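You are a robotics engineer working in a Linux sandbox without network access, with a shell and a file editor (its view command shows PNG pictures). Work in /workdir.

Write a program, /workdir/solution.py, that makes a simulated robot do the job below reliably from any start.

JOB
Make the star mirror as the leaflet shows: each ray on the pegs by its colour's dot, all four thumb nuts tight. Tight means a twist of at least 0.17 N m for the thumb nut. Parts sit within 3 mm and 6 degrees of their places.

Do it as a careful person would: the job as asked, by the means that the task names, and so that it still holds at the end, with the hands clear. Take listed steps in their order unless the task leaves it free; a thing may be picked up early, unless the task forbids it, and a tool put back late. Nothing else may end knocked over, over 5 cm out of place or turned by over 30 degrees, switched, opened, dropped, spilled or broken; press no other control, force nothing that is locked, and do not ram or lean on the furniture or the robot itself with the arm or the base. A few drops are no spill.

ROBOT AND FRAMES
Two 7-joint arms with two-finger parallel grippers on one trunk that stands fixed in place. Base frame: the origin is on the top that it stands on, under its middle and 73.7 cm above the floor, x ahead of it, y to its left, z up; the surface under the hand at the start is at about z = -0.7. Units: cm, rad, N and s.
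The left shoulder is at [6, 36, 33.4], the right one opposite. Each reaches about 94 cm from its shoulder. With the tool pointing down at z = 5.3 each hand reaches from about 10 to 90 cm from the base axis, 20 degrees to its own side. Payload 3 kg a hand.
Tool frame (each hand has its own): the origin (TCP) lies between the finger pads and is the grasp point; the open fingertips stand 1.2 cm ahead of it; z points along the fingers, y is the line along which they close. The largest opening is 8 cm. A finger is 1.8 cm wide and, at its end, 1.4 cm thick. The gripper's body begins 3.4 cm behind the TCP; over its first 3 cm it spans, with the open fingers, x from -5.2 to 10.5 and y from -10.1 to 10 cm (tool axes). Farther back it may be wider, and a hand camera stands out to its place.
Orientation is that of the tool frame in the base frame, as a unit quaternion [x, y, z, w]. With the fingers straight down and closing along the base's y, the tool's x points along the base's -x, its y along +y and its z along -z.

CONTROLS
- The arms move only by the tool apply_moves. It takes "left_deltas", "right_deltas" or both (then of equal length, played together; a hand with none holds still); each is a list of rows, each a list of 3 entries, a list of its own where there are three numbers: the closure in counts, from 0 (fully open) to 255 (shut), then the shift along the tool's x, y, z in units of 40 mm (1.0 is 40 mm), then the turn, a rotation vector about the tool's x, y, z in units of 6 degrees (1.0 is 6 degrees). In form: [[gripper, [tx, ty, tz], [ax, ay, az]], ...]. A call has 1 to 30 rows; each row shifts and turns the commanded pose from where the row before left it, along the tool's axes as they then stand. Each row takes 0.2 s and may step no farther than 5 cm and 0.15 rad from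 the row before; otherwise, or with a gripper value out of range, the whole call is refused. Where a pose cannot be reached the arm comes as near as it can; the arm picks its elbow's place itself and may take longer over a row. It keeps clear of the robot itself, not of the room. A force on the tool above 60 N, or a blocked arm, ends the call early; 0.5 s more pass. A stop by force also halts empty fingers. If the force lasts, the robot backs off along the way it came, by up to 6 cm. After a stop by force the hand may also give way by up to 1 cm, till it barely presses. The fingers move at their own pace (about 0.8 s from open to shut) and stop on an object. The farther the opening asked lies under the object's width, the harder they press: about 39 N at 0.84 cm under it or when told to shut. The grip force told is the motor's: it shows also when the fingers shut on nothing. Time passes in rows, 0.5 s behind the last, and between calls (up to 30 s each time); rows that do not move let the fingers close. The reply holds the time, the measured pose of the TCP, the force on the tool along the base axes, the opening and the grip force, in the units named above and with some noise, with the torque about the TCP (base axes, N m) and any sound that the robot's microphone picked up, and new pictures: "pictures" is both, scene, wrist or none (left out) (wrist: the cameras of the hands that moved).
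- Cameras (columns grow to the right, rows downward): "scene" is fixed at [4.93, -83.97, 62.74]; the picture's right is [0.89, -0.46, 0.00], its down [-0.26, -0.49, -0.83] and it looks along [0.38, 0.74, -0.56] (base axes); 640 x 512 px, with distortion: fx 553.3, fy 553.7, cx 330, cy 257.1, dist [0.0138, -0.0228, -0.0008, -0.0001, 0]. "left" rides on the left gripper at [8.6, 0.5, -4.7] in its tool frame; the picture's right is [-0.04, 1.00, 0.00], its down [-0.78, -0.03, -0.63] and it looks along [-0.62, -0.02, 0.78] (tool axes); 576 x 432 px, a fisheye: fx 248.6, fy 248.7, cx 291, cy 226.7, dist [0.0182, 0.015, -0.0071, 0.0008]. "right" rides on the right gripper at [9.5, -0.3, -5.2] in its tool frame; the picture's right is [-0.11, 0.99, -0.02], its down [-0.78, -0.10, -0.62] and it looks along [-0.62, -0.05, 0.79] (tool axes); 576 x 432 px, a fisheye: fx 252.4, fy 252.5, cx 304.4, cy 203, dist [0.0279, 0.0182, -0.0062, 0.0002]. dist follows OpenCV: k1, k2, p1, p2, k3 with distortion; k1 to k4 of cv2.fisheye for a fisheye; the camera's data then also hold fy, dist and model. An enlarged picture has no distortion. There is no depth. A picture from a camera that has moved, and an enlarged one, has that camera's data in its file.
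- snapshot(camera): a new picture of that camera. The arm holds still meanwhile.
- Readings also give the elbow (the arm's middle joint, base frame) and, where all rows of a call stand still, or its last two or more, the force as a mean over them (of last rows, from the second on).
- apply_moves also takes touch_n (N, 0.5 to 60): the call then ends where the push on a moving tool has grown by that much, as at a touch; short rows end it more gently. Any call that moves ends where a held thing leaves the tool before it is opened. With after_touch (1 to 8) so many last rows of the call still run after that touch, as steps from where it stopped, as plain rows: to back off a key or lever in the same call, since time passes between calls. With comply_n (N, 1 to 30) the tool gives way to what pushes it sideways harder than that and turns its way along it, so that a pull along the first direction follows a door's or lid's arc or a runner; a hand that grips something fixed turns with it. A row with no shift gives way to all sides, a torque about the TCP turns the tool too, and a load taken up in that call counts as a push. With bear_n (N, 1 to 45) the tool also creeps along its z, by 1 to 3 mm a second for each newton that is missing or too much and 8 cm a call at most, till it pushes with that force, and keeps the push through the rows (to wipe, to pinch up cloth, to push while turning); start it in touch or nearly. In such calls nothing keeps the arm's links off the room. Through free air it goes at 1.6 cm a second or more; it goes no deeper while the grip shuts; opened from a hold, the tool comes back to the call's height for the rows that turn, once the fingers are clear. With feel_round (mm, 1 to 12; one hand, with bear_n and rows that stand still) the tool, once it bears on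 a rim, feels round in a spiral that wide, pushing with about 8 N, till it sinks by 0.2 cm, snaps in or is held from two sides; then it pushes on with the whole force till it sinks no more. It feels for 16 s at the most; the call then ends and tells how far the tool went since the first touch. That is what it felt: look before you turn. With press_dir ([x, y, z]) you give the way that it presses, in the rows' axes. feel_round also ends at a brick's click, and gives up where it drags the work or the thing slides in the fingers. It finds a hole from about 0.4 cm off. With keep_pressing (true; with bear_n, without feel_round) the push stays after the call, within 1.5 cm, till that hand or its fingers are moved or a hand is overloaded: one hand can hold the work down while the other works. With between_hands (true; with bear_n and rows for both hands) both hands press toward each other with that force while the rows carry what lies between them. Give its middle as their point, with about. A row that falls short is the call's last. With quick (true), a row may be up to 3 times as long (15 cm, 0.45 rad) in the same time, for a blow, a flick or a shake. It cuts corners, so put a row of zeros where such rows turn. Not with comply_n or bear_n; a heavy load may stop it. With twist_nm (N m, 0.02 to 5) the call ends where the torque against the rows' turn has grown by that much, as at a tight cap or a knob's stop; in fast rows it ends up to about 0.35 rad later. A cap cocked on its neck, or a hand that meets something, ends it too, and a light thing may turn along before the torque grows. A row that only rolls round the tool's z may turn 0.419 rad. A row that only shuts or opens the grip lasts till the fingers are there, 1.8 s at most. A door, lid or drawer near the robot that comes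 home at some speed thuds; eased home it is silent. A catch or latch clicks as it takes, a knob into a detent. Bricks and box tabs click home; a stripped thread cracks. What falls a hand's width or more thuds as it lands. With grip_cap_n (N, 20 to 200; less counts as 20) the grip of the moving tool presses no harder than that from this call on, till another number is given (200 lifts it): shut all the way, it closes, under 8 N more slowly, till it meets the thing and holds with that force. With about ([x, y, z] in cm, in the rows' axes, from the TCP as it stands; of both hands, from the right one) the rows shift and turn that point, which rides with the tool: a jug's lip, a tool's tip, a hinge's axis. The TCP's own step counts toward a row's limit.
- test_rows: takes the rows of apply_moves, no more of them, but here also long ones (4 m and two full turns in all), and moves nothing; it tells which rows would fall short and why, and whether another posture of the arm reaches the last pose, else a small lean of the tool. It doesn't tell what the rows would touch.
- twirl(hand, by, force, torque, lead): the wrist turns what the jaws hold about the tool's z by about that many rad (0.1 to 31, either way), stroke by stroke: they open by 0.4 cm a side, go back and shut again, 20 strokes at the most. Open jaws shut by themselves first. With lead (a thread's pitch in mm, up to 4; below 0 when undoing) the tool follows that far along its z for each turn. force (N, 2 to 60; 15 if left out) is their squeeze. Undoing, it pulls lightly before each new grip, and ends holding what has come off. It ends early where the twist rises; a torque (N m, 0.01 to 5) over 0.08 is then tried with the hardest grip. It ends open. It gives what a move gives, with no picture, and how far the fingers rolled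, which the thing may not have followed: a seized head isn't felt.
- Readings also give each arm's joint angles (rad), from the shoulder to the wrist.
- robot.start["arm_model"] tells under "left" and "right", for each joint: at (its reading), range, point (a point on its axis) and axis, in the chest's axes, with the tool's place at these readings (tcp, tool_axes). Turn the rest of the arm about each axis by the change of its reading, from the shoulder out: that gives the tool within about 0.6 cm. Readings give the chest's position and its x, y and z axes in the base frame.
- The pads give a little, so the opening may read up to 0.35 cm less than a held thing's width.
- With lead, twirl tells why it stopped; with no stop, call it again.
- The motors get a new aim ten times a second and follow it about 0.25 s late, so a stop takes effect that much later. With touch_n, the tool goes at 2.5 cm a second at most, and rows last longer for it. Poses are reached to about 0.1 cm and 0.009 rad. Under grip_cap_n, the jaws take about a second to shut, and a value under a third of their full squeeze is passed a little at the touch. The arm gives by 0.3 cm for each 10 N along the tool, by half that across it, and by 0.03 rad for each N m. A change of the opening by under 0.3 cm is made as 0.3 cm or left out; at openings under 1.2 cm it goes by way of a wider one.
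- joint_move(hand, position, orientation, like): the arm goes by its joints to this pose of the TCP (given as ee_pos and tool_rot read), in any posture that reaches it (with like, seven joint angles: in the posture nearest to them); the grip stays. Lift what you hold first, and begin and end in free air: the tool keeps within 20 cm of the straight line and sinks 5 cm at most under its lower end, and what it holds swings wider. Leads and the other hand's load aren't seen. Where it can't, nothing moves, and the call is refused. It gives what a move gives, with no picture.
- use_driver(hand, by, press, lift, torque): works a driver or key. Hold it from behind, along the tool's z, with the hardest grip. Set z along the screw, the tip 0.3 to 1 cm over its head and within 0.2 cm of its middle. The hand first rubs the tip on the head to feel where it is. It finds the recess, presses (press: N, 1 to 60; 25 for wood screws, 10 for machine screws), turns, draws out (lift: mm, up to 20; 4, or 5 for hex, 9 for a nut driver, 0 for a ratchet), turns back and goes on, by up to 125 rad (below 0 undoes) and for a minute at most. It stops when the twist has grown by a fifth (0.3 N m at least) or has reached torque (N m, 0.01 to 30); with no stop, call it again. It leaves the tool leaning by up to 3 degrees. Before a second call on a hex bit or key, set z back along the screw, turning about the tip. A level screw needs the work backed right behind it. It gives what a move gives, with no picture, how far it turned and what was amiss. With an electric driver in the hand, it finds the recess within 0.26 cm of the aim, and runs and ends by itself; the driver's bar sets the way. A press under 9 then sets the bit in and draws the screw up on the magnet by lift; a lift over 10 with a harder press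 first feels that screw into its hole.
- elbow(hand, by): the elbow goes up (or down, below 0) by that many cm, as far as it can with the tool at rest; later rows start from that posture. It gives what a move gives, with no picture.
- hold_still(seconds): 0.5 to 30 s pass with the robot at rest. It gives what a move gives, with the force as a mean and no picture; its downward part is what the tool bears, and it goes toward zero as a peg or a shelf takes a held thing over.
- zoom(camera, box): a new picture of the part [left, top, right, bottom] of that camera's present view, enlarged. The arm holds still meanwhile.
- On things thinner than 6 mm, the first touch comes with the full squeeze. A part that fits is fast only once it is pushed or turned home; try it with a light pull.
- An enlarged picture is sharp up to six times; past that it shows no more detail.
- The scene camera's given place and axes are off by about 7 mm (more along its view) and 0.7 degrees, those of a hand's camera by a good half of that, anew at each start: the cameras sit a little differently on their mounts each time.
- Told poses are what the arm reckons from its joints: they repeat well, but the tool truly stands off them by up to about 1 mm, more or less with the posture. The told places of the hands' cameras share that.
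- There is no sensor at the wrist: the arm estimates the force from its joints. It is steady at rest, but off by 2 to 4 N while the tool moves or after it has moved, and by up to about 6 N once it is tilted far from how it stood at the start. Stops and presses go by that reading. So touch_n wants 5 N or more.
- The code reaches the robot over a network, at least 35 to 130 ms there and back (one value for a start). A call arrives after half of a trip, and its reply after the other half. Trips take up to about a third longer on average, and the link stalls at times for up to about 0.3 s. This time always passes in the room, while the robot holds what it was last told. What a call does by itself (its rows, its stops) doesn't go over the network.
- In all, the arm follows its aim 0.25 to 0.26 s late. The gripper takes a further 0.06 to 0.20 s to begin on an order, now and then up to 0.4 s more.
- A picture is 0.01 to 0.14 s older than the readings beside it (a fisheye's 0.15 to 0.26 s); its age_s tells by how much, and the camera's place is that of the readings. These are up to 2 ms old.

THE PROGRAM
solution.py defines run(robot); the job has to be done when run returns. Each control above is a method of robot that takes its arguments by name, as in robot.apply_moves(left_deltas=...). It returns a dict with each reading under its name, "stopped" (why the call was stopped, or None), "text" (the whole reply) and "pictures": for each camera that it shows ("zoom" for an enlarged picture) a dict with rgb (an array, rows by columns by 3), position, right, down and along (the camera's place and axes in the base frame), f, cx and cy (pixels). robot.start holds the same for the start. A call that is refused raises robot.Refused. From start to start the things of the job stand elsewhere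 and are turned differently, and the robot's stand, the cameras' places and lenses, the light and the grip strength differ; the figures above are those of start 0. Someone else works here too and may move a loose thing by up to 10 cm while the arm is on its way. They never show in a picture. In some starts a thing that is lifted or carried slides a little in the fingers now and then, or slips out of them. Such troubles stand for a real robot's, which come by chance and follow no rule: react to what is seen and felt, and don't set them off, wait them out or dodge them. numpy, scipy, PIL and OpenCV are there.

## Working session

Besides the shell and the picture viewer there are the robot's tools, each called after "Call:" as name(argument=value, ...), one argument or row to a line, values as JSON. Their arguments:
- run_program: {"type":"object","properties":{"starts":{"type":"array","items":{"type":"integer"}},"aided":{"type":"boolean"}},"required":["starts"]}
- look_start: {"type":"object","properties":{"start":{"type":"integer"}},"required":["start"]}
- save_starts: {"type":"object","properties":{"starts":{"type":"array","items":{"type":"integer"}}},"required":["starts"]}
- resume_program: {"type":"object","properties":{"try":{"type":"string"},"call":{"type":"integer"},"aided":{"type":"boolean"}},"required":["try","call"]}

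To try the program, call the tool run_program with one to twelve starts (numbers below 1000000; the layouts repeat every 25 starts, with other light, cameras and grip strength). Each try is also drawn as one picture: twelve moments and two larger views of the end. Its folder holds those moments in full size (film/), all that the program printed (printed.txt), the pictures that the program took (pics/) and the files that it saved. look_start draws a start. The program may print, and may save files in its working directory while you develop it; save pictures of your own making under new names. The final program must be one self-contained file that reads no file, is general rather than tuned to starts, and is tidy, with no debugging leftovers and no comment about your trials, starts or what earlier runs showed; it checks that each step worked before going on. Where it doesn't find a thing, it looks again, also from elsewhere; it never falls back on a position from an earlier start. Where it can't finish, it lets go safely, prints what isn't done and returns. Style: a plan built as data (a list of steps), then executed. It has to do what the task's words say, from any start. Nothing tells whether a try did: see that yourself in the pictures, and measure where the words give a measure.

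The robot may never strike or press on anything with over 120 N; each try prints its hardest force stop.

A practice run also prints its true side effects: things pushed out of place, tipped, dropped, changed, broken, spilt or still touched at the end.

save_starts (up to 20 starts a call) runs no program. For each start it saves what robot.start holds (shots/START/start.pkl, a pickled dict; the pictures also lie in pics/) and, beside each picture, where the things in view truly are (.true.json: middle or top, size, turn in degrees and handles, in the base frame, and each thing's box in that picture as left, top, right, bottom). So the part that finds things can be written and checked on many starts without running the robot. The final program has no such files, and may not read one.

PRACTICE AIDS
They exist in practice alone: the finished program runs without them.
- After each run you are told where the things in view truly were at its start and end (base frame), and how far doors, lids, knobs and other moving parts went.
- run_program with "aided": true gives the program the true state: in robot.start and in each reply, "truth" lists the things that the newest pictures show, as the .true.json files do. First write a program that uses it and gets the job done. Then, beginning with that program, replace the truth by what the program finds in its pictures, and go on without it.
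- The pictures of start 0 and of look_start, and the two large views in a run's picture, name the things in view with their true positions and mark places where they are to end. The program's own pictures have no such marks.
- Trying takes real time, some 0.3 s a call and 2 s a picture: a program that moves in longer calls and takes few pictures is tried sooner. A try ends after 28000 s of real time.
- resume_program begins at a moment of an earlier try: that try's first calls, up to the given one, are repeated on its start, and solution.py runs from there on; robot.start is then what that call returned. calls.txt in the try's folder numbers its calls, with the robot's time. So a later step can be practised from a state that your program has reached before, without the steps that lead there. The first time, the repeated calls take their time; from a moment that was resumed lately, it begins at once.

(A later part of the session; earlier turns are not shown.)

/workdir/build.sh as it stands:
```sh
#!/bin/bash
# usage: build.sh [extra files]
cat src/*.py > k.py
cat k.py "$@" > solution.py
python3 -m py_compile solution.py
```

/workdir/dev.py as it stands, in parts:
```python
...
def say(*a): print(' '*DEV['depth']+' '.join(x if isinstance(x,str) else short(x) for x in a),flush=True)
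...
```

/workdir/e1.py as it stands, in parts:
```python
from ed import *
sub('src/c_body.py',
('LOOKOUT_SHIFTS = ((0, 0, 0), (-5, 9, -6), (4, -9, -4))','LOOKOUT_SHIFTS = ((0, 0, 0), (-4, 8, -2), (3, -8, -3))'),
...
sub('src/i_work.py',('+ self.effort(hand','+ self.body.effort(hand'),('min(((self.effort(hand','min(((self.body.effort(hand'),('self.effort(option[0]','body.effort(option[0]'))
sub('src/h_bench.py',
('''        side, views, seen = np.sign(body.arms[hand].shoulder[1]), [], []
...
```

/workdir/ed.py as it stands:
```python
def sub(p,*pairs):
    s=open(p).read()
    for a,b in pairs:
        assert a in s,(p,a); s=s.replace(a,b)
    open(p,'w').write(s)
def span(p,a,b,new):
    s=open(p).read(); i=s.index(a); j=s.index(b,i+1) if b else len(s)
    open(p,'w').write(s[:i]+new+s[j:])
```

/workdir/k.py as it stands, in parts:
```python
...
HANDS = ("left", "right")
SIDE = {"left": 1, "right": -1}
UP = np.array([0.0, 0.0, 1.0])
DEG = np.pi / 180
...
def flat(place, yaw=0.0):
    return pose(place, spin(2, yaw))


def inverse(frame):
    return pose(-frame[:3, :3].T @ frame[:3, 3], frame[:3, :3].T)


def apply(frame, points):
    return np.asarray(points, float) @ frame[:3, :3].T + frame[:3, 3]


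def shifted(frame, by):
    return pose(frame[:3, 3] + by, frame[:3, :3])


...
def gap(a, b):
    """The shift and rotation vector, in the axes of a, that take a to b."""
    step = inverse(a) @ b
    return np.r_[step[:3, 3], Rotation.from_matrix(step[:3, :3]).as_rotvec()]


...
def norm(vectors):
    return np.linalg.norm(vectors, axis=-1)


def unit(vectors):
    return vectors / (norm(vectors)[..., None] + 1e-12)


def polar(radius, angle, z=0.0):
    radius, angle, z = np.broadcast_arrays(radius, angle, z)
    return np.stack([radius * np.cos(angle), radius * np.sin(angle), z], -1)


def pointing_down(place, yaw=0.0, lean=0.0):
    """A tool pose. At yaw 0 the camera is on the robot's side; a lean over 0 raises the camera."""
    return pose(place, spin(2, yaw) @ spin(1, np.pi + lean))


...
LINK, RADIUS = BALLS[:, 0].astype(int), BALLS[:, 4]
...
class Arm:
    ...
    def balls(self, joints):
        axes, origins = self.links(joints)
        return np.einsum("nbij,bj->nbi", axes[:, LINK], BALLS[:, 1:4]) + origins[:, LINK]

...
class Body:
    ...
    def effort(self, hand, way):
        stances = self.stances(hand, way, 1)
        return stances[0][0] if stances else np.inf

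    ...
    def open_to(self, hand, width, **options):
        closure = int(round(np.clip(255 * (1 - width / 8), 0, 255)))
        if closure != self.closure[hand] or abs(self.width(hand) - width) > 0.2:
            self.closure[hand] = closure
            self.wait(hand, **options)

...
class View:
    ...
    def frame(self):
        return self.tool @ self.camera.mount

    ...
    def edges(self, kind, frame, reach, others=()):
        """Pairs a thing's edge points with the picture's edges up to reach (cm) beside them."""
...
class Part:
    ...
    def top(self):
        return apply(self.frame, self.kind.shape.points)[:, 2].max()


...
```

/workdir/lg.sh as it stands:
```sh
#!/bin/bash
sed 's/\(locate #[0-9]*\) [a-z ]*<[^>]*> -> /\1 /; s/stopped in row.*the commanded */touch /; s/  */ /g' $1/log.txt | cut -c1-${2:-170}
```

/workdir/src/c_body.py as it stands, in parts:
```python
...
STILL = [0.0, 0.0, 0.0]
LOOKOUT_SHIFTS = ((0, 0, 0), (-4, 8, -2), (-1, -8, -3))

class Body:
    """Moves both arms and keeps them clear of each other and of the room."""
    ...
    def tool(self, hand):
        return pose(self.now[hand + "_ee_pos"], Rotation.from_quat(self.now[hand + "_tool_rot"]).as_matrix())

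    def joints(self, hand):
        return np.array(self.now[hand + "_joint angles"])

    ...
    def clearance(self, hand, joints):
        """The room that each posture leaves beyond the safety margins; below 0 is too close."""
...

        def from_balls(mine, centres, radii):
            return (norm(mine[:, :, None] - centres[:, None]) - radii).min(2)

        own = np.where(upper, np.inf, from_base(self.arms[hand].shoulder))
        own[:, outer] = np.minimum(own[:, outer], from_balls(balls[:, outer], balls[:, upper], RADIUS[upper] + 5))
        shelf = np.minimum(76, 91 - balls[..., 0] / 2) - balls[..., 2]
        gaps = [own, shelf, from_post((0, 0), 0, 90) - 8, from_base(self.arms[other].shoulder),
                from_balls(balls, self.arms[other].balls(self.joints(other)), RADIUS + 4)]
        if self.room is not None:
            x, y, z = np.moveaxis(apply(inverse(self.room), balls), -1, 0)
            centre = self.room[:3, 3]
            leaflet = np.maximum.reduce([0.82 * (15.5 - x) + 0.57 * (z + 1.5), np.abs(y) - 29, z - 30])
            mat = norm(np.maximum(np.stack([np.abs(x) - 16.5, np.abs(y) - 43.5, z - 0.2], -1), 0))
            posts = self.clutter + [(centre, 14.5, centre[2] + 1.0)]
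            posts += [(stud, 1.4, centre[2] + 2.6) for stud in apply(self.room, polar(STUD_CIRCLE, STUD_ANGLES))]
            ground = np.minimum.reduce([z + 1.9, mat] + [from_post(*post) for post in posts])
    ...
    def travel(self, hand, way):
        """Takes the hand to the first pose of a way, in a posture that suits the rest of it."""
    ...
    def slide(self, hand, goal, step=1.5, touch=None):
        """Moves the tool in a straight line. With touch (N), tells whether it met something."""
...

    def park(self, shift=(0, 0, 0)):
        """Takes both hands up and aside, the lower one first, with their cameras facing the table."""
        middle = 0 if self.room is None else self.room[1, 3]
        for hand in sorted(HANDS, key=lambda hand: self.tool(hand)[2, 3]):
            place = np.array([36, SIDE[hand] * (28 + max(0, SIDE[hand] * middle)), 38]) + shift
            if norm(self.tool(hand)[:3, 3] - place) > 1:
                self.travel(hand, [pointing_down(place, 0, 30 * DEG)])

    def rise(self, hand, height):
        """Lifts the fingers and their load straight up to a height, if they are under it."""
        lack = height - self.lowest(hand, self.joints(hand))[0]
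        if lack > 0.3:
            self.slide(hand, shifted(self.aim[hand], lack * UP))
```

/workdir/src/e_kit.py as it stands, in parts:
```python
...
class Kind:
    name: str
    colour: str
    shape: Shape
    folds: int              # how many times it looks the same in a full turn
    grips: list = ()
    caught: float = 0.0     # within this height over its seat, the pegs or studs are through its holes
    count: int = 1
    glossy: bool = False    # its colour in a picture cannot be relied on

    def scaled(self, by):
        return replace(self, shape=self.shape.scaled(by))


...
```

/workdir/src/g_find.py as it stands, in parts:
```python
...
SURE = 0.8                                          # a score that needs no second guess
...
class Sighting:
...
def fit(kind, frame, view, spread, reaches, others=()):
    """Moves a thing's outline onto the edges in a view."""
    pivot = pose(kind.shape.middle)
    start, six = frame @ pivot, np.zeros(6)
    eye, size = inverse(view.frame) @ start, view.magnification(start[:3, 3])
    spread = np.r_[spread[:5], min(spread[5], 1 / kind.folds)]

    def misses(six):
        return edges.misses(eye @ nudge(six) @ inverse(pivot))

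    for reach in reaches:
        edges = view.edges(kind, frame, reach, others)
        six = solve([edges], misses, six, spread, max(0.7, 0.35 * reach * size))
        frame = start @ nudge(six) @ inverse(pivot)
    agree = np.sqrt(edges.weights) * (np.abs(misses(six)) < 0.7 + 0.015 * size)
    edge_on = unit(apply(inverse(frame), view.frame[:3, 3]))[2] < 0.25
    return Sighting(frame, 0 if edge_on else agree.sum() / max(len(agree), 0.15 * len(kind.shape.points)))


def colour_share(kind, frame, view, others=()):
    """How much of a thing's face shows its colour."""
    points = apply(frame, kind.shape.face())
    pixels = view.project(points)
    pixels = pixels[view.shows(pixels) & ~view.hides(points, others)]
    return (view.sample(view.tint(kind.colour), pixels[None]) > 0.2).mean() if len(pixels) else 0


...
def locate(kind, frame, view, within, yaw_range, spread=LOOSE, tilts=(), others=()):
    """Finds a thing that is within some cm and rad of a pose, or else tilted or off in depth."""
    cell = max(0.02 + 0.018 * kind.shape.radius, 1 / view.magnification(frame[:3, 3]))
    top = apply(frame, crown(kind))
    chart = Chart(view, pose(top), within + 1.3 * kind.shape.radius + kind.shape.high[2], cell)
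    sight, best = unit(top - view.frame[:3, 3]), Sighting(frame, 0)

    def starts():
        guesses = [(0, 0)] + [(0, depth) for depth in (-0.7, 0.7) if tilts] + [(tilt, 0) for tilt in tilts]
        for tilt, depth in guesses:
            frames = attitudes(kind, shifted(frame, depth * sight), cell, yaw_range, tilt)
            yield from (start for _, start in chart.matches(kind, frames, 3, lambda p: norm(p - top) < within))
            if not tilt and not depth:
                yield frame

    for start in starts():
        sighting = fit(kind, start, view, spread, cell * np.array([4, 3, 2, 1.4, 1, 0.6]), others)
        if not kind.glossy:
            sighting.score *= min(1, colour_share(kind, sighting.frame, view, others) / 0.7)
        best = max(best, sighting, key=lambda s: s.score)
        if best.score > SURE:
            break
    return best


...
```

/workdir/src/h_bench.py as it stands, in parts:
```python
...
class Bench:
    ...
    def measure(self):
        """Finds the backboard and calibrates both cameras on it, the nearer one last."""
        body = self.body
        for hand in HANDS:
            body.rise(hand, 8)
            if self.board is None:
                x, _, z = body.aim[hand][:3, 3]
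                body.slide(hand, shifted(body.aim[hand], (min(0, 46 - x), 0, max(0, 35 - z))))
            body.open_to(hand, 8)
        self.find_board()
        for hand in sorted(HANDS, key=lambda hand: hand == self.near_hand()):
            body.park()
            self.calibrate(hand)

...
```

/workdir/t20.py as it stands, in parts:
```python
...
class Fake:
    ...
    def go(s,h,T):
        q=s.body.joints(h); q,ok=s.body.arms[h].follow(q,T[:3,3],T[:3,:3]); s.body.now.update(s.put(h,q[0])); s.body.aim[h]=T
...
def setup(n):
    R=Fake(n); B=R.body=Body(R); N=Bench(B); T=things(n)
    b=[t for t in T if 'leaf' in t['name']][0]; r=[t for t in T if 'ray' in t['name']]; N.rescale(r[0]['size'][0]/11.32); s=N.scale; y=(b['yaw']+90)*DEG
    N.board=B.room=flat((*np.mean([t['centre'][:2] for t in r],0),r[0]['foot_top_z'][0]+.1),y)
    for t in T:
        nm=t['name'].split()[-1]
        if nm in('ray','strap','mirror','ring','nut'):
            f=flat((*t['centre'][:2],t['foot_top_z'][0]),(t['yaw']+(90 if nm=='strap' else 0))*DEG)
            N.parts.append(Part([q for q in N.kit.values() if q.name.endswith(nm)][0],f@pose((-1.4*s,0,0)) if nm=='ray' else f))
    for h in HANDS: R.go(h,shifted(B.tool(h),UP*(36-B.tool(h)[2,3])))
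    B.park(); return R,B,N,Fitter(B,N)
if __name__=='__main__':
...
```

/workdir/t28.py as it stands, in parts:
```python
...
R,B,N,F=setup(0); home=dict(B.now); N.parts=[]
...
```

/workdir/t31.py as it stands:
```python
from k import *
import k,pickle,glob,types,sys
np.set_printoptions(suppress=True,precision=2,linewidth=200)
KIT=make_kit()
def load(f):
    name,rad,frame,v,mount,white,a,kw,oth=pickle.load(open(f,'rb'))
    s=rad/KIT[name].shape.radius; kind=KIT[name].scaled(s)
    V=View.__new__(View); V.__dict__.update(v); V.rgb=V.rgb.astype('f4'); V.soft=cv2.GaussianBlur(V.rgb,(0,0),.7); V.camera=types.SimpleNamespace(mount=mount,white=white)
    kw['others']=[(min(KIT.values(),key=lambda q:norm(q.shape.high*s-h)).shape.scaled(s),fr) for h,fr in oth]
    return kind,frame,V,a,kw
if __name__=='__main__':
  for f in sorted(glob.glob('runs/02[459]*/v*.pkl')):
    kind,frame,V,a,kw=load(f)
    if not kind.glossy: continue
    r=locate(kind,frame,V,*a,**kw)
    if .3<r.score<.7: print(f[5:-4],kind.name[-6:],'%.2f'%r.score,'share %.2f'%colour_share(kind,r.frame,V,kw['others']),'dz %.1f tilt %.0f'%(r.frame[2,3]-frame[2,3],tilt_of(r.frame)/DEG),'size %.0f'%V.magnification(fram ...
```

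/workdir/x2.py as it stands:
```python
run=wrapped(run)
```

```bash
cd /workdir && python3 - <<'E'
from ed import *
sub('src/c_body.py',
('(-4, 8, -2), (-1, -8, -3))','(7, -6, -6), (2, 5, -10))'),
('''        """Takes both hands up and aside, the lower one first, with their cameras facing the table."""''',
 '''        """Takes each hand up on its own side, with its camera facing the table."""'''),
('''key=lambda hand: self.tool(hand)[2, 3]):
            place = np.array([36, SIDE[hand] * (28 + max(0, SIDE[hand] * middle)), 38]) + shift
''','''key=lambda hand: SIDE[hand] * (self.tool(hand)[1, 3] - middle)):
            place = np.array([27, SIDE[hand] * max(34, 26 + SIDE[hand] * middle), 44]) + shift
'''),
('pointing_down(place, 0, 30 * DEG)','pointing_down(place, 0, 20 * DEG)'),
('''                from_balls(balls, self.arms[other].balls(self.joints(other)), RADIUS + 4)]''',
 '''                from_balls(balls, self.arms[other].balls(self.joints(other)), RADIUS + 4),
                norm(balls - self.tool(other)[:3, 3]) - 9]'''))
sub('src/g_find.py',
('''    edge_on = unit(apply(inverse(frame), view.frame[:3, 3]))[2] < 0.25
    return Sighting(frame, 0 if edge_on else agree.sum() / max(len(agree), 0.15 * len(kind.shape.points)))
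''','''    top = agree[edges.points[:, 2] > kind.shape.high[2] - 0.01]
    edge_on = unit(apply(inverse(frame), view.frame[:3, 3]))[2] < 0.25
    if edge_on or top.sum() <= 0.15 * len(top):
        return Sighting(frame, 0)
    return Sighting(frame, agree.sum() / max(len(agree), 0.15 * len(kind.shape.points)))
'''),
('''        best = max(best, sighting, key=lambda s: s.score)
        if best.score > SURE:
            break
    return best
''','''        if sighting.score > best.score and abs(sighting.frame[2, 3] - frame[2, 3]) < 3 * spread[2]:
            best = sighting
        if best.score > SURE:
            return best
    if kind.glossy:
        best.score += min(0.12, colour_share(kind, best.frame, view, others) / 2)
    return best
'''))
sub('src/e_kit.py',('glossy: bool = False    # its colour in a picture cannot be relied on','glossy: bool = False    # glare may hide its colour'))
E
./build.sh dev.py x2.py; python3 t28.py; python3 t31.py | sort -t' ' -k3,4 | head -30; cat > t33.py <<'E'
from t20 import *
rng=np.random.default_rng(0)
for n in list(range(12))+list(range(25,37))+[50,51,52,55]+[-1]*30:
    R=Fake(max(n,0)); B=R.body=Body(R)
    if n<0:
        y=rng.uniform(-30,20)
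        for h,p in (('left',(rng.uniform(33,62),y+rng.uniform(36,55),rng.uniform(24,35))),('right',(rng.uniform(46,68),y,rng.uniform(24,35)))):
            a=B.tool(h)
            for s in np.linspace(0,1,20): R.go(h,shifted(a,s*(p-a[:3,3])))
    st=[B.tool(h)[:3,3] for h in HANDS]; c=[]
    for h in HANDS:
        x,_,z=B.aim[h][:3,3]; a=B.aim[h]
        for s in np.linspace(0,1,10): R.go(h,shifted(a,s*np.array((min(0,46-x),0,max(0,35-z))))); c.append(B.clearance(h,B.joints(h))[0])
    try: B.park(); ok=''
    except Trouble as e: ok=e
    if ok or min(c)<1 or R.n>2: print(n,*st,'%.1f %.1f'%(c[0],min(c)),R.n,ok)
E
python3 t33.py; python3 t20.py 0 1 0 1 2 3 4 5 6 7 8 9 10 11 | grep -v high
```

```text
36 -4 3 [3.   3.33 1.92 7.   0.   0.08 7.   0.   0.03 0.39 0.36 0.37 0.39] 3s
33 23 2 [ 3.    3.2   1.92  7.    0.    2.54 10.    0.   -0.14  1.65  2.06  1.98  1.7 ] 3s
33 24 6 [ 3.    3.33  1.92  7.    0.   -2.55 11.    0.   -0.14  1.66  2.07  1.99  1.71] 3s
31 30 12 [ 3.    3.02  1.92  7.    0.   -2.54  8.    0.   -0.26  2.01  2.85  2.61  1.85] 3s
31 30 -12 [ 3.    3.02  1.92  7.    0.   -2.54  9.    0.   -0.26  1.82  2.37  3.22  1.95] 3s
32 34 0 [ 3.    2.95  1.92  7.    0.   -2.56  8.    0.   -0.37  2.29  3.71  3.57  2.09] 3s
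39 30 -10 [ 3.    3.02  1.92  7.    0.   -0.    9.    0.   -0.09  0.87  2.58  1.96  1.58] 3s
    X the left arm finds no clear way to [29. 39. 34.]
31 -10 10 [] 0s
39 -10 -15 [2.21 2.84 1.92 9.   0.   0.05 7.   0.   0.05 0.41 0.39 0.39 0.42] 3s
    X the left arm finds no clear way to [29. 39. 34.]
39 -10 15 [] 0s
31 10 15 [ 3.    3.08  1.92  7.    0.   -0.04 11.    0.   -0.06  0.62  1.71  1.87  0.4 ] 3s
31 10 -15 [ 3.    3.08  1.92  7.    0.   -0.04 10.    0.   -0.06  0.37  1.7   1.76  0.63] 3s
029_start60/v0090 mirror 0.37 share 0.06 dz 1.2 tilt 19 size 46
029_start60/v0093 mirror 0.41 share 0.28 dz -1.3 tilt 17 size 45
029_start58/v0369 mirror 0.42 share 0.27 dz -1.3 tilt 17 size 45
029_start58/v0381 mirror 0.42 share 0.28 dz -1.3 tilt 17 size 45
029_start60/v0082 mirror 0.42 share 0.27 dz -1.3 tilt 17 size 45
029_start60/v0092 mirror 0.63 share 0.18 dz 0.1 tilt 11 size 47
029_start60/v0096 mirror 0.64 share 0.18 dz 0.8 tilt 11 size 46
029_start54/v0091 mb nut 0.31 share 0.09 dz 0.7 tilt 15 size 46
029_start54/v0090 mb nut 0.32 share 0.16 dz 0.9 tilt 26 size 47
025_start31/v0083 mb nut 0.33 share 0.16 dz -0.2 tilt 38 size 40
025_start61/v0088 mb nut 0.33 share 0.27 dz 1.6 tilt 9 size 42
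029_start53/v0562 mb nut 0.33 share 0.99 dz 2.8 tilt 35 size 47
029_start59/v0094 mb nut 0.33 share 0.14 dz 0.6 tilt 40 size 47
024_start0/v0084 mb nut 0.34 share 0.11 dz 1.4 tilt 5 size 41
025_start31/v0082 mb nut 0.35 share 0.17 dz 0.1 tilt 29 size 41
025_start57/v0085 mb nut 0.35 share 0.98 dz -1.6 tilt 47 size 41
025_start75/v0088 mb nut 0.35 share 0.12 dz 0.4 tilt 45 size 40
029_start53/v0560 mb nut 0.35 share 0.31 dz 0.4 tilt 19 size 48
029_start54/v0089 mb nut 0.35 share 0.35 dz 2.8 tilt 32 size 47
024_start0/v0088 mb nut 0.38 share 0.27 dz 0.2 tilt 15 size 40
024_start30/v0076 mb nut 0.38 share 0.08 dz 1.5 tilt 33 size 39
025_start31/v0081 mb nut 0.38 share 0.12 dz -0.6 tilt 10 size 41
029_start53/v0089 mb nut 0.38 share 1.00 dz 2.5 tilt 37 size 47
029_start53/v0557 mb nut 0.38 share 0.58 dz -0.5 tilt 34 size 45
029_start53/v0566 mb nut 0.38 share 0.57 dz -0.6 tilt 34 size 45
029_start53/v0567 mb nut 0.38 share 0.41 dz 0.1 tilt 41 size 46
029_start54/v0087 mb nut 0.38 share 0.06 dz 0.2 tilt 32 size 45
024_start0/v0092 mb nut 0.39 share 0.27 dz 0.4 tilt 16 size 40
025_start31/v0095 mb nut 0.39 share 0.11 dz -0.2 tilt 33 size 40
025_start75/v0091 mb nut 0.39 share 0.11 dz 2.2 tilt 32 size 41
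0 [49.38 20.22 34.15] [ 58.63 -27.87  23.7 ] -0.2 -0.2 4 
1 [38.19 40.78 28.87] [66.49  0.26 26.21] 3.2 0.2 4 
2 [61.42 30.34 30.34] [ 52.41 -15.97  34.29] 1.1 -0.4 3 
3 [38.97 56.94 27.35] [55.42  8.81 26.23] 1.8 0.3 4 
4 [58.35 17.2  31.32] [ 61.34 -22.37  29.19] 1.6 -0.3 4 
5 [46.29 31.93 33.11] [60.96 -7.21 27.37] 0.5 -0.3 3 
6 [51.55 47.04 31.28] [67.67 -6.69 32.73] 0.5 -4.5 4 
7 [44.02 38.85 33.98] [ 50.47 -13.54  32.74] 0.7 -0.4 3 
8 [ 6.65 66.76 31.98] [51.67  3.13 27.3 ] 3.6 0.5 4 
9 [60.13 33.96 30.42] [ 55.73 -19.48  25.66] 1.6 -0.3 3 
10 [34.89 47.79 30.18] [55.1   4.76 32.11] 5.1 0.8 4 
11 [44.98 49.86 31.03] [47.73  8.64 26.04] 0.8 -0.1 5 
25 [57.69 27.02 32.43] [ 50.02 -17.19  34.2 ] 0.7 -0.3 4 
26 [40.39 53.69 34.49] [54.39  9.28 31.37] 0.5 0.4 4 
27 [57.93 33.89 30.17] [ 54.42 -18.54  26.84] 1.3 -0.3 3 
28 [40.67 51.12 30.13] [55.71  5.23 28.54] 1.5 0.6 5 
29 [52.09 15.63 35.08] [ 60.95 -28.79  27.88] -0.3 -0.4 3 
30 [53.03 45.07 26.43] [64.55 -4.56 24.38] 2.1 -0.2 6 
31 [48.26 37.8  33.04] [66.02 -2.71 26.92] 0.2 -0.1 5 
32 [51.65 39.03 29.33] [62.66 -4.6  26.66] 1.0 -0.2 4 
33 [ 6.65 66.78 29.27] [54.82 11.1  34.37] 3.9 0.3 4 
34 [54.4  30.32 25.14] [ 59.12 -21.46  33.23] 2.6 -0.7 3 
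35 [ 6.65 66.81 30.1 ] [61.25 10.99 24.24] 3.8 2.1 4 
36 [39.46 56.16 31.33] [59.07  7.43 28.23] 1.0 0.3 4 
50 [52.91 17.89 30.81] [ 52.96 -26.44  34.58] 0.9 -0.3 4 
51 [32.19 43.78 34.44] [61.51  5.35 24.13] 4.3 0.9 5 
52 [47.76 25.83 31.91] [ 65.67 -15.62  28.52] 0.5 -0.3 4 
55 [54.11 36.23 29.2 ] [63.18 -7.03 29.31] 1.2 -0.3 3 
-1 [40.82 38.63 24.18] [63.89  1.85 34.04] 3.1 -3.9 5 
-1 [54.16 46.66 34.29] [63.95  0.33 24.03] -0.2 -0.3 6 
-1 [33.97 62.73 25.93] [64.99 12.87 29.96] 3.1 -0.3 5 
-1 [45.26 21.52 25.37] [ 60.75 -15.01  31.12] 2.2 -0.3 4 
-1 [44.13 55.72 34.79] [61.08  0.77 31.16] 0.1 0.0 6 
-1 [44.28 42.99 31.94] [57.56  4.42 27.41] 1.0 0.4 5 
-1 [58.8  48.04 27.94] [58.57 -5.71 27.54] 2.4 -0.3 6 
-1 [42.8  43.16 33.79] [51.   -0.28 30.86] 1.0 0.1 5 
-1 [57.15 25.16 26.63] [ 65.28 -25.8   24.64] 2.6 -0.1 4 
-1 [37.36 31.36 32.76] [ 51.07 -13.19  24.57] 3.0 -0.4 3 
-1 [38.76 27.95 30.38] [52.57 -9.77 31.39] 2.5 -0.3 4 
-1 [60.32 22.91 25.16] [ 59.84 -20.02  34.2 ] 3.9 -2.0 4 
-1 [60.68 37.52 28.68] [59.64 -7.98 34.95] 2.3 -2.7 3 
-1 [46.34 67.84 29.47] [57.64 17.45 32.64] 1.5 -0.1 6 
-1 [54.3  40.24 34.25] [48.53 -9.27 32.02] -0.2 -0.3 4 
-1 [61.07 52.65 33.5 ] [64.65 14.11 33.31] -2.0 -3.9 6 
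-1 [61.21 30.35 33.05] [ 56.56 -22.56  26.56] -1.6 -1.6 3 
-1 [59.78 51.15 29.93] [55.74 10.09 34.24] 2.1 -0.2 6 
-1 [54.23 19.7  24.31] [ 61.82 -27.97  24.18] 3.2 -0.2 4 
-1 [47.87 61.55 24.73] [64.51  7.9  24.73] 2.8 -0.3 6 
-1 [45.48 41.57 30.18] [ 51.7  -12.78  26.66] 1.1 -0.4 3 
-1 [39.55 52.77 27.17] [58.89 14.41 30.09] 2.5 1.1 5 
-1 [49.25 51.97 28.54] [64.   10.49 30.89] 1.3 -0.8 6 
-1 [43.71 64.45 30.53] [64.63 17.8  25.57] 0.9 -0.2 6 
-1 [59.39 27.14 33.05] [55.14 -9.67 33.13] -0.7 -0.7 5 
-1 [43.59  7.99 31.18] [ 52.02 -29.5   31.73] 0.6 -0.3 3 
-1 [36.68 69.62 24.65] [54.38 17.19 28.73] 2.7 0.2 6 
-1 [61.32 45.18 27.4 ] [51.94 -5.56 33.49] 3.0 -0.2 6 
-1 [47.81 56.61 34.94] [52.95 14.07 26.01] -0.3 -0.3 6 
-1 [56.56 62.69 34.54] [65.9  13.75 32.08] -0.8 -3.1 6 
178 moves len top flip flip lean tchoose troute
[1.04 1.72 8.88 0.19 0.03 2.13 0.52 0.07]
[[ 1.    1.47  8.57  0.    0.    0.    0.2   0.07]
 [ 1.    3.08 10.11  1.    0.   10.    1.52  0.1 ]
 [ 3.    4.24 14.34  1.    1.   40.    3.06  0.19]]
```

```bash
cd /workdir && python3 - <<'E'
from ed import *
span('src/c_body.py','    def park(self','    def rise(','''    def park(self, shift=(0, 0, 0)):
        """Takes each hand up on its own side, with its camera facing the table.

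        As long as the room is unknown, an arm that is stretched out draws straight back.
        """
        middle = 0 if self.room is None else self.room[1, 3]
        for hand in sorted(HANDS, key=lambda hand: SIDE[hand] * (self.tool(hand)[1, 3] - middle)):
            place = np.array([27, SIDE[hand] * max(34, 26 + SIDE[hand] * middle), 43]) + shift
            lookout, now = pointing_down(place, 0, 20 * DEG), self.tool(hand)[:3, 3]
            if self.room is None and now[0] > 30:
                self.slide(hand, lookout, 3)
            elif norm(now - place) > 1:
                self.travel(hand, [lookout])

''')
sub('src/c_body.py',('(2, 5, -10)','(2, 3, -10)'))
sub('src/h_bench.py',('''            if self.board is None:
                x, _, z = body.aim[hand][:3, 3]
                body.slide(hand, shifted(body.aim[hand], (min(0, 46 - x), 0, max(0, 35 - z))))
''',''))
sub('t20.py',("    for h in HANDS: R.go(h,shifted(B.tool(h),UP*(36-B.tool(h)[2,3])))\n",""))
E
./build.sh dev.py x2.py; python3 t28.py | cut -c1-100
```

```text
36 -4 3 [3.44 3.54 2.92 7.   0.   0.08 7.   0.   0.03 0.43 0.4  0.43 0.45] 3s
33 23 2 [ 2.98  3.4   2.92  7.    0.    2.54 10.    0.   -0.14  1.66  2.06  1.99  1.72] 3s
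33 24 6 [ 3.02  2.46  2.86  7.    0.   -2.55 10.    0.   -0.14  1.67  2.07  2.    1.73] 3s
31 30 12 [ 3.24  3.04  2.92  7.    0.   -2.54  9.    0.   -0.26  2.01  2.68  2.42  1.85] 2s
31 30 -12 [ 3.24  3.04  2.92  7.    0.   -2.54  8.    0.   -0.26  1.82  2.37  3.06  1.95] 3s
32 34 0 [ 3.03  3.2   2.92  7.    0.   -2.56  8.    0.   -0.37  2.29  3.71  3.35  2.09] 3s
39 30 -10 [ 3.24  3.04  2.92  7.    0.   -0.    9.    0.   -0.09  0.89  2.58  1.96  1.59] 3s
    X the left arm finds no clear way to [29. 37. 33.]
31 -10 10 [] 0s
39 -10 -15 [3.47 3.05 2.92 8.   0.   0.05 7.   0.   0.05 0.4  0.38 0.4  0.42] 3s
    X the left arm finds no clear way to [29. 37. 33.]
39 -10 15 [] 0s
31 10 15 [ 3.37  3.54  2.92  7.    0.   -0.04  9.    0.   -0.06  0.6   1.75  1.91  0.38] 3s
31 10 -15 [ 3.37  3.54  2.92  7.    0.   -0.04 10.    0.   -0.06  0.35  1.74  1.8   0.63] 3s
```

Call:
run_program(
  starts=[76,111,77,80,82],
)

```text
start 76: the program ran to its end; ended at 1114 s after 913 calls; force stops 0; side effects: none; picture: runs/030_start76/film.png
truly, at the start (base frame, cm): forked ray middle [31.8, 38.3, 1.4], turned 175.0 degrees; forked ray middle [30.7, 30.4, 1.4], turned -16.0 degrees; forked ray middle [43.2, -16.8, 1.4], turned 1.0 degrees; forked ray middle [29.6, -8.3, 1.4], turned 8.0 degrees; forked ray middle [44.6, -8.3, 1.4], turned 5.0 degrees; forked ray middle [45.9, 29.1, 1.4], turned 16.0 degrees; forked ray middle [45.9, 37.7, 1.4], turned 173.0 degrees; forked ray middle [29.7, -16.8, 1.4], turned -177.0 degrees; hanger strap middle [46.8, 48.3, 1.4], turned 73.0 degrees; round mirror middle [23.3, -23.6, 1.2], turned -174.0 degrees; clamp ring middle [43.4, -26.4, 1.5], turned 81.0 degrees; thumb nut middle [29.2, 44.0, 1.1], turned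 55.0 degrees; thumb nut middle [24.8, 56.4, 0.2], turned -1.0 degrees; thumb nut middle [32.8, 44.9, 1.1], turned -145.0 degrees; thumb nut middle [45.9, 55.4, 0.2], turned 134.0 degrees; leaflet middle [65.1, 10.0, 11.9], turned -92.0 degrees
truly, at the end (base frame, cm): forked ray middle [34.9, 18.8, 1.5], turned 109.0 degrees; forked ray middle [41.3, 18.4, 1.5], turned 64.0 degrees; forked ray middle [29.8, 8.1, 1.5], turned -161.0 degrees; forked ray middle [45.2, 7.2, 1.5], turned -26.0 degrees; forked ray middle [40.4, 3.0, 1.5], turned -71.0 degrees; forked ray middle [30.2, 14.5, 1.5], turned 153.0 degrees; forked ray middle [45.6, 13.6, 1.5], turned 19.0 degrees; forked ray middle [34.0, 3.3, 1.5], turned -116.0 degrees; hanger strap middle [46.4, 10.3, 1.5], turned -94.0 degrees; round mirror middle [37.7, 10.8, 2.1], turned -161.0 degrees; clamp ring middle [37.7, 10.9, 2.0], turned 86.0 degrees; thumb nut middle [37.4, 6.5, 2.9], turned 61.0 degrees; thumb nut middle [42.0, 10.5, 2.9], turned -27.0 degrees; thumb nut middle [37.9, 15.1, 2.9], turned 26.0 degrees; thumb nut middle [33.4, 11.1, 2.9], turned -145.0 degrees

start 111: the program ran to its end; ended at 588 s after 458 calls; force stops 0; side effects: none; picture: runs/030_start111/film.png
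truly, at the start (base frame, cm): forked ray middle [38.0, 41.9, 1.1], turned 161.0 degrees; forked ray middle [49.6, 30.4, 1.1], turned -10.0 degrees; forked ray middle [27.3, -2.9, 1.1], turned 178.0 degrees; forked ray middle [35.6, 34.2, 1.1], turned -9.0 degrees; forked ray middle [39.1, -14.5, 1.1], turned 160.0 degrees; forked ray middle [51.2, 38.5, 1.1], turned 161.0 degrees; forked ray middle [41.1, -5.4, 1.1], turned -20.0 degrees; forked ray middle [25.3, -11.1, 1.1], turned 3.0 degrees; hanger strap middle [54.7, 48.3, 1.1], turned -125.0 degrees; round mirror middle [16.8, -25.5, 0.7], turned 173.0 degrees; clamp ring middle [36.8, -23.3, 1.2], turned 71.0 degrees; thumb nut middle [31.2, 47.6, 0.7], turned -125.0 degrees; thumb nut middle [35.3, 61.3, -0.1], turned -20.0 degrees; thumb nut middle [44.3, 45.0, 0.7], turned 13.0 degrees; thumb nut middle [45.4, 54.2, 0.7], turned 100.0 degrees; leaflet middle [65.3, 1.3, 13.4], turned -104.0 degrees
truly, at the end (base frame, cm): forked ray middle [46.6, 15.3, 1.2], turned 8.0 degrees; forked ray middle [31.6, 18.9, 1.2], turned 144.0 degrees; forked ray middle [39.6, 5.8, 1.2], turned -82.0 degrees; forked ray middle [43.3, 20.6, 1.2], turned 53.0 degrees; forked ray middle [37.1, 22.2, 1.2], turned 99.0 degrees; forked ray middle [33.5, 7.2, 1.2], turned -126.0 degrees; forked ray middle [30.2, 12.7, 1.2], turned -172.0 degrees; forked ray middle [45.1, 9.1, 1.2], turned -36.0 degrees; hanger strap middle [46.7, 11.9, 1.2], turned -104.0 degrees; round mirror middle [16.8, -25.6, 0.7], turned 173.0 degrees; clamp ring middle [36.8, -23.3, 1.2], turned 71.0 degrees; thumb nut middle [31.2, 47.6, 0.7], turned -125.0 degrees; thumb nut middle [35.3, 61.3, -0.1], turned -20.0 degrees; thumb nut middle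 [44.3, 45.0, 0.7], turned 13.0 degrees; thumb nut middle [45.4, 54.2, 0.7], turned 100.0 degrees

start 77: the program ran to its end; ended at 1160 s after 915 calls; force stops 0; side effects: none; picture: runs/030_start77/film.png
truly, at the start (base frame, cm): forked ray middle [30.7, 25.6, 1.2], turned 7.0 degrees; forked ray middle [40.9, -29.9, 1.2], turned 169.0 degrees; forked ray middle [27.0, -20.5, 1.2], turned -9.0 degrees; forked ray middle [45.3, 24.6, 1.2], turned -23.0 degrees; forked ray middle [41.5, -21.5, 1.2], turned 3.0 degrees; forked ray middle [29.6, 17.2, 1.2], turned -4.0 degrees; forked ray middle [26.8, -28.7, 1.2], turned -174.0 degrees; forked ray middle [44.0, 15.9, 1.2], turned -14.0 degrees; hanger strap middle [46.0, 33.6, 1.2], turned 101.0 degrees; round mirror middle [28.8, -43.7, 1.0], turned -169.0 degrees; clamp ring middle [40.7, -39.1, 1.3], turned -87.0 degrees; thumb nut middle [24.9, 32.4, 0.9], turned -162.0 degrees; thumb nut middle [29.0, 38.6, 0.9], turned -180.0 degrees; thumb nut middle [33.0, 34.0, 0.9], turned 108.0 degrees; thumb nut middle [41.8, 39.5, 0.9], turned -170.0 degrees; leaflet middle [63.4, -5.6, 13.2], turned -93.0 degrees
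truly, at the end (base frame, cm): forked ray middle [43.6, 0.2, 1.3], turned 17.0 degrees; forked ray middle [43.1, -6.2, 1.3], turned -27.0 degrees; forked ray middle [33.2, 5.6, 1.3], turned 108.0 degrees; forked ray middle [39.5, 5.0, 1.3], turned 63.0 degrees; forked ray middle [27.8, -4.9, 1.3], turned -164.0 degrees; forked ray middle [28.4, 1.5, 1.3], turned 153.0 degrees; forked ray middle [38.2, -10.2, 1.3], turned -73.0 degrees; forked ray middle [31.9, -9.7, 1.3], turned -118.0 degrees; hanger strap middle [44.4, -3.0, 1.3], turned -94.0 degrees; round mirror middle [35.7, -2.3, 1.9], turned 124.0 degrees; clamp ring middle [35.7, -2.3, 1.8], turned -95.0 degrees; thumb nut middle [36.1, 1.9, 2.7], turned -70.0 degrees; thumb nut middle [35.4, -6.6, 2.7], turned 33.0 degrees; thumb nut middle [31.5, -2.0, 2.7], turned 139.0 degrees; thumb nut middle [40.0, -2.7, 2.7], turned 137.0 degrees

start 80: the program ran to its end; ended at 1363 s after 1041 calls; force stops 0; side effects: none; picture: runs/030_start80/film.png
truly, at the start (base frame, cm): forked ray middle [42.3, -14.5, 1.0], turned 1.0 degrees; forked ray middle [27.0, 21.8, 1.0], turned 179.0 degrees; forked ray middle [40.5, 30.4, 1.0], turned 178.0 degrees; forked ray middle [27.0, 29.4, 1.0], turned 172.0 degrees; forked ray middle [28.2, -23.4, 1.0], turned 3.0 degrees; forked ray middle [28.7, -14.9, 1.0], turned 2.0 degrees; forked ray middle [40.5, 22.1, 1.0], turned 6.0 degrees; forked ray middle [42.7, -22.3, 1.0], turned -176.0 degrees; hanger strap middle [39.8, 39.2, 1.0], turned -81.0 degrees; round mirror middle [28.5, -35.0, 0.8], turned -3.0 degrees; clamp ring middle [43.5, -31.4, 1.1], turned -61.0 degrees; thumb nut middle [19.9, 38.1, 0.7], turned -117.0 degrees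; thumb nut middle [22.2, 43.4, 0.7], turned 148.0 degrees; thumb nut middle [27.7, 34.0, 0.7], turned 176.0 degrees; thumb nut middle [32.7, 48.6, -0.2], turned 150.0 degrees; leaflet middle [62.9, 7.1, 12.5], turned -89.0 degrees
truly, at the end (base frame, cm): forked ray middle [27.2, 0.0, 1.1], turned -156.0 degrees; forked ray middle [37.4, 10.8, 1.1], turned 70.0 degrees; forked ray middle [41.8, 6.5, 1.1], turned 25.0 degrees; forked ray middle [27.1, 6.2, 1.1], turned 159.0 degrees; forked ray middle [37.7, -4.1, 1.1], turned -67.0 degrees; forked ray middle [31.6, -4.2, 1.1], turned -112.0 degrees; forked ray middle [31.3, 10.6, 1.1], turned 114.0 degrees; forked ray middle [42.0, 0.3, 1.1], turned -22.0 degrees; hanger strap middle [42.9, 3.4, 1.1], turned -90.0 degrees; round mirror middle [34.5, 3.2, 1.6], turned -99.0 degrees; clamp ring middle [34.5, 3.3, 1.5], turned 1.0 degrees; thumb nut middle [34.4, 7.4, 2.4], turned -136.0 degrees; thumb nut middle [30.4, 3.2, 2.4], turned 44.0 degrees; thumb nut middle [34.6, -0.9, 2.4], turned 129.0 degrees; thumb nut middle [38.6, 3.3, 2.4], turned -55.0 degrees

start 82: the program ran to its end; ended at 1135 s after 899 calls; force stops 0; side effects: none; picture: runs/030_start82/film.png
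truly, at the start (base frame, cm): forked ray middle [29.5, -0.8, 1.0], turned 180.0 degrees; forked ray middle [21.6, 43.3, 1.0], turned 10.0 degrees; forked ray middle [43.5, 1.8, 1.0], turned -160.0 degrees; forked ray middle [44.6, -6.2, 1.0], turned -158.0 degrees; forked ray middle [37.4, 37.2, 1.0], turned -166.0 degrees; forked ray middle [36.2, 45.6, 1.0], turned -169.0 degrees; forked ray middle [30.6, -8.5, 1.0], turned 10.0 degrees; forked ray middle [23.3, 34.9, 1.0], turned -153.0 degrees; hanger strap middle [34.5, 54.4, 1.0], turned 114.0 degrees; round mirror middle [26.9, -19.3, 0.8], turned -141.0 degrees; clamp ring middle [46.8, -15.4, 1.1], turned 97.0 degrees; thumb nut middle [14.4, 49.0, 0.7], turned -154.0 degrees; thumb nut middle [17.8, 60.2, -0.1], turned 175.0 degrees; thumb nut middle [24.4, 54.7, 0.7], turned -136.0 degrees; thumb nut middle [31.0, 58.7, 0.7], turned 18.0 degrees; leaflet middle [60.3, 23.2, 12.7], turned -80.0 degrees
truly, at the end (base frame, cm): forked ray middle [37.2, 11.5, 1.1], turned -61.0 degrees; forked ray middle [25.3, 20.2, 1.1], turned 166.0 degrees; forked ray middle [26.2, 14.1, 1.1], turned -149.0 degrees; forked ray middle [40.9, 16.4, 1.1], turned -14.0 degrees; forked ray middle [39.9, 22.5, 1.1], turned 30.0 degrees; forked ray middle [31.2, 10.6, 1.1], turned -104.0 degrees; forked ray middle [28.9, 25.1, 1.1], turned 122.0 degrees; forked ray middle [35.0, 26.1, 1.1], turned 76.0 degrees; hanger strap middle [41.4, 19.6, 1.1], turned -81.0 degrees; round mirror middle [33.2, 18.3, 1.7], turned -108.0 degrees; clamp ring middle [33.1, 18.3, 1.6], turned 99.0 degrees; thumb nut middle [32.5, 22.4, 2.5], turned 174.0 degrees; thumb nut middle [37.2, 18.9, 2.4], turned -111.0 degrees; thumb nut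 middle [33.8, 14.2, 2.4], turned 26.0 degrees; thumb nut middle [29.1, 17.6, 2.4], turned 179.0 degrees
```

```bash
cd /workdir && cat > tr.sh <<'E'
#!/bin/bash
for d in "$@"; do echo "== $d $(grep -h 'END\|assembled\|Not done' $d/log.txt | cut -c1-40 | tr '\n' ' ')"; grep -n "^ *Trouble\|ODD\|FAILED\|Traceb" $d/log.txt | grep -v "ODD posture\|ODD refused" | cut -c1-200 | head -${N:-12}; done
E
./tr.sh runs/030*; ./lg.sh runs/030_start111 230 | awk '/^fit mirror/{f=1} f' | head -60
```

```text
== runs/030_start111 Not done: END 589.8379521369934 587.5 
186:    #358 apply_moves None ODD left hand out of reach, approached as far as the arm can: row 2 (row 2: the arm would meet the robot's body; short by 1.2 cm and 0.0 rad) <16.46 -24.62 6.47 y-86.1 t2
189:Trouble: the left arm fell short of [ 16.5 -24.9   3.8]
196:    #368 apply_moves None ODD left hand out of reach, approached as far as the arm can: row 4 (row 4: the arm would meet the robot's body; short by 0.9 cm and 0.0 rad) <18.40 -26.72 4.13 y-178.4 t
199:Trouble: the left arm fell short of [ 18.3 -26.7   3.3]
214:Trouble: the left arm fell short of [ 16.7 -25.6   2. ]
221:    #397 apply_moves None ODD left hand out of reach, approached as far as the arm can: row 2 (row 2: the arm would meet the robot's body; short by 1.4 cm and 0.0 rad) <16.33 -24.63 6.73 y-86.6 t2
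224:Trouble: the left arm fell short of [ 16.5 -24.9   3.8]
234:Trouble: the left arm fell short of [ 16.8 -25.6   2. ]
241:    #419 apply_moves None ODD left hand out of reach, approached as far as the arm can: row 4 (row 4: the arm would meet the robot's body; short by 0.6 cm and 0.0 rad) <18.36 -26.63 3.83 y-178.6 t
244:Trouble: the left arm fell short of [ 18.3 -26.7   3.3]
254:Trouble: the left arm fell short of [ 16.7 -26.    1.7]
261:    #447 apply_moves None ODD left hand out of reach, approached as far as the arm can: row 2 (row 2: the arm would meet the robot's body; short by 1.4 cm and 0.0 rad) <16.41 -24.65 6.77 y-86.7 t2
== runs/030_start76 The star mirror is assembled and its fou END 1638.813292980194 1114.4 
== runs/030_start77 The star mirror is assembled and its fou END 1664.4579911231995 1159.7 
== runs/030_start80 The star mirror is assembled and its fou END 2152.47069978714 1363.2 
373:Trouble: a finger met something beside the thumb nut
== runs/030_start82 The star mirror is assembled and its fou END 1589.4158835411072 1134.6 
fit mirror @394 #349
 survey [mirror] @394 #349
 choose mirror<16.85 -25.31 0.03 y-13.4 t14.7> mirror -> {left mirror<16.85 -25.31 0.03 y-13.4 t14.7> <-0.03 0.08 2.03 y-70.0 t40.0>}
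 pick {left mirror<16.85 -25.31 0.03 y-13.4 t14.7> <-0.03 0.08 2.03 y-70.0 t40.0>} @397 #350
 locate #357 S0.90<16.83 -25.37 -0.02 y-13.5 t15.0> d [-0. -0.07 -0.03 0.36 -0.38 0. ] 0.1s
 #358 apply_moves None ODD left hand out of reach, approached as far as the arm can: row 2 (row 2: the arm would meet the robot's body; short by 1.2 cm and 0.0 rad) <16.46 -24.62 6.47 y-86.1 t26.4>
 !! pick Trouble('the left arm fell short of [ 16.5 -24.9 3.8]')
 !! fit Trouble('the left arm fell short of [ 16.5 -24.9 3.8]')
Trouble: the left arm fell short of [ 16.5 -24.9 3.8]
recover @411 #358
fit mirror @412 #359
 survey [mirror] @412 #359
 choose mirror<16.83 -25.37 -0.02 y-13.5 t15.0> mirror -> {left mirror<16.83 -25.37 -0.02 y-13.5 t15.0> <0.24 0.00 2.01 y180.0 t46.0>}
 pick {left mirror<16.83 -25.37 -0.02 y-13.5 t15.0> <0.24 0.00 2.01 y180.0 t46.0>} @419 #362
 locate #367 S0.89<16.87 -25.42 0.03 y-13.5 t15.2> d [ 0.05 -0.03 0.05 0.16 -0.03 0. ] 0.1s
 #368 apply_moves None ODD left hand out of reach, approached as far as the arm can: row 4 (row 4: the arm would meet the robot's body; short by 0.9 cm and 0.0 rad) <18.40 -26.72 4.13 y-178.4 t47.9>
 !! pick Trouble('the left arm fell short of [ 18.3 -26.7 3.3]')
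 !! fit Trouble('the left arm fell short of [ 18.3 -26.7 3.3]')
Trouble: the left arm fell short of [ 18.3 -26.7 3.3]
recover @432 #368
fit mirror @433 #369
 survey [mirror] @433 #369
 ODD refused joint_move it found no way there; nothing moved [ 0.72 1.18 0.8 1.18 -0.12 1.58 1.26] [ 0.74 1.2 0.81 1.21 -0.2 1.62 1.05]
 ODD refused joint_move it found no way there; nothing moved [ 0.72 1.18 0.8 1.18 -0.12 1.58 1.26] [ 0.73 1.19 0.81 1.2 -0.16 1.6 1.16]
 ODD refused joint_move it found no way there; nothing moved [ 0.73 1.18 0.8 1.19 -0.14 1.59 1.21] [ 0.73 1.19 0.81 1.2 -0.16 1.6 1.16]
 ODD refused joint_move it found no way there; nothing moved [ 0.73 1.18 0.8 1.19 -0.14 1.59 1.21] [ 0.73 1.19 0.8 1.19 -0.15 1.6 1.18]
 ODD refused joint_move it found no way there; nothing moved [ 0.73 1.18 0.8 1.19 -0.14 1.59 1.2 ] [ 0.73 1.19 0.8 1.19 -0.15 1.6 1.18]
 choose mirror<16.87 -25.42 0.03 y-13.5 t15.2> mirror -> {left mirror<16.87 -25.42 0.03 y-13.5 t15.2> <-0.04 0.23 2.01 y-80.0 t46.0>}
 pick {left mirror<16.87 -25.42 0.03 y-13.5 t15.2> <-0.04 0.23 2.01 y-80.0 t46.0>} @441 #374
 locate #379 S0.89<16.86 -25.37 0.01 y-13.5 t14.8> d [-0.02 0.04 -0.03 -0.32 0.01 0. ] 0.1s
 locate #384 S0.89<16.85 -25.35 -0.01 y-13.5 t14.9> d [-0.01 0.02 -0.02 0.07 -0.03 -0. ] 0.1s
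 !! pick Trouble('the left arm fell short of [ 16.7 -25.6 2. ]')
 !! fit Trouble('the left arm fell short of [ 16.7 -25.6 2. ]')
Trouble: the left arm fell short of [ 16.7 -25.6 2. ]
recover @461 #386
fit mirror @463 #387
 survey [mirror] @463 #387
 choose mirror<16.85 -25.35 -0.01 y-13.5 t14.9> mirror -> {left mirror<16.85 -25.35 -0.01 y-13.5 t14.9> <-0.03 0.08 2.03 y-70.0 t40.0>}
 pick {left mirror<16.85 -25.35 -0.01 y-13.5 t14.9> <-0.03 0.08 2.03 y-70.0 t40.0>} @470 #391
 locate #396 S0.90<16.85 -25.36 -0.01 y-13.5 t14.9> d [ 0. -0.01 0.01 -0.07 0.05 -0. ] 0.1s
 #397 apply_moves None ODD left hand out of reach, approached as far as the arm can: row 2 (row 2: the arm would meet the robot's body; short by 1.4 cm and 0.0 rad) <16.33 -24.63 6.73 y-86.6 t26.5>
 !! pick Trouble('the left arm fell short of [ 16.5 -24.9 3.8]')
 !! fit Trouble('the left arm fell short of [ 16.5 -24.9 3.8]')
Trouble: the left arm fell short of [ 16.5 -24.9 3.8]
recover @483 #397
fit mirror @484 #398
 survey [mirror] @484 #398
 choose mirror<16.85 -25.36 -0.01 y-13.5 t14.9> mirror -> {left mirror<16.85 -25.36 -0.01 y-13.5 t14.9> <0.00 0.24 2.01 y-90.0 t46.0>}
 pick {left mirror<16.85 -25.36 -0.01 y-13.5 t14.9> <0.00 0.24 2.01 y-90.0 t46.0>} @489 #400
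 locate #405 S0.89<16.85 -25.38 -0.00 y-13.5 t14.9> d [-0. -0.01 0.01 0.04 0.05 0. ] 0.1s
 locate #408 S0.89<16.82 -25.36 -0.02 y-13.5 t14.9> d [-0.03 0. -0.02 0.01 -0.01 -0. ] 0.1s
 !! pick Trouble('the left arm fell short of [ 16.8 -25.6 2. ]')
 !! fit Trouble('the left arm fell short of [ 16.8 -25.6 2. ]')
Trouble: the left arm fell short of [ 16.8 -25.6 2. ]
recover @506 #410
fit mirror @508 #411
 survey [mirror] @508 #411
 choose mirror<16.82 -25.36 -0.02 y-13.5 t14.9> mirror -> {left mirror<16.82 -25.36 -0.02 y-13.5 t14.9> <0.24 0.00 2.01 y180.0 t46.0>}
 pick {left mirror<16.82 -25.36 -0.02 y-13.5 t14.9> <0.24 0.00 2.01 y180.0 t46.0>} @515 #414
 locate #418 S0.89<16.86 -25.38 -0.02 y-13.5 t15.2> d [ 0.04 -0.01 0. 0.31 -0.05 0. ] 0.1s
```

```bash
cd /workdir && cat > x5.py <<'E'
@wrapped
def run(robot):
    B=Body(robot); out=[]; B.park(); B.room=flat((38.4,14,1),-13.3*DEG); B.park()
    base=B.arms['right'].shoulder*(1,1,0)
    for h in HANDS:
        B.open_to(h,5.2)
        for z,az in ((7,44),):
          for lean in (-25,0,25,45):
            for yaw in range(-180,180,30):
                P=lambda r,z=z: pointing_down(base+polar(r,az*DEG,z),yaw*DEG,lean*DEG)
                ok=[r for r in np.arange(12,26,1.) if B.effort(h,[P(r+4,z+2),P(r+4),P(r)])<99]
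                if not ok: say(h,lean,yaw,'none'); continue
                r=ok[0]+4
                try: B.travel(h,[P(r,z+2),P(r),P(r-4)])
                except Trouble as e: say(str(e)); continue
                for zz in (z,2):
                    marks=[B.aim[h]]+[P(r-.3*k,zz) for k in range(29)]
                    rows=[[B.closure[h],(s[:3]/4).tolist(),(s[3:]/(6*DEG)).tolist()] for s in [gap(a,b) for a,b in zip(marks,marks[1:])]]
                    t=robot.test_rows(**{h+'_deltas':rows})['text']
                    out.append((h,lean,yaw,zz,r,B.joints(h),B.joints(HANDS[h=='left']),marks,t)); say(h,lean,yaw,zz,r,t[:400].replace('\n',' | '))
                    pickle.dump(out,open('probe.pkl','wb'))
        B.park()
E
./build.sh dev.py x5.py
```

```text
(no output)
```

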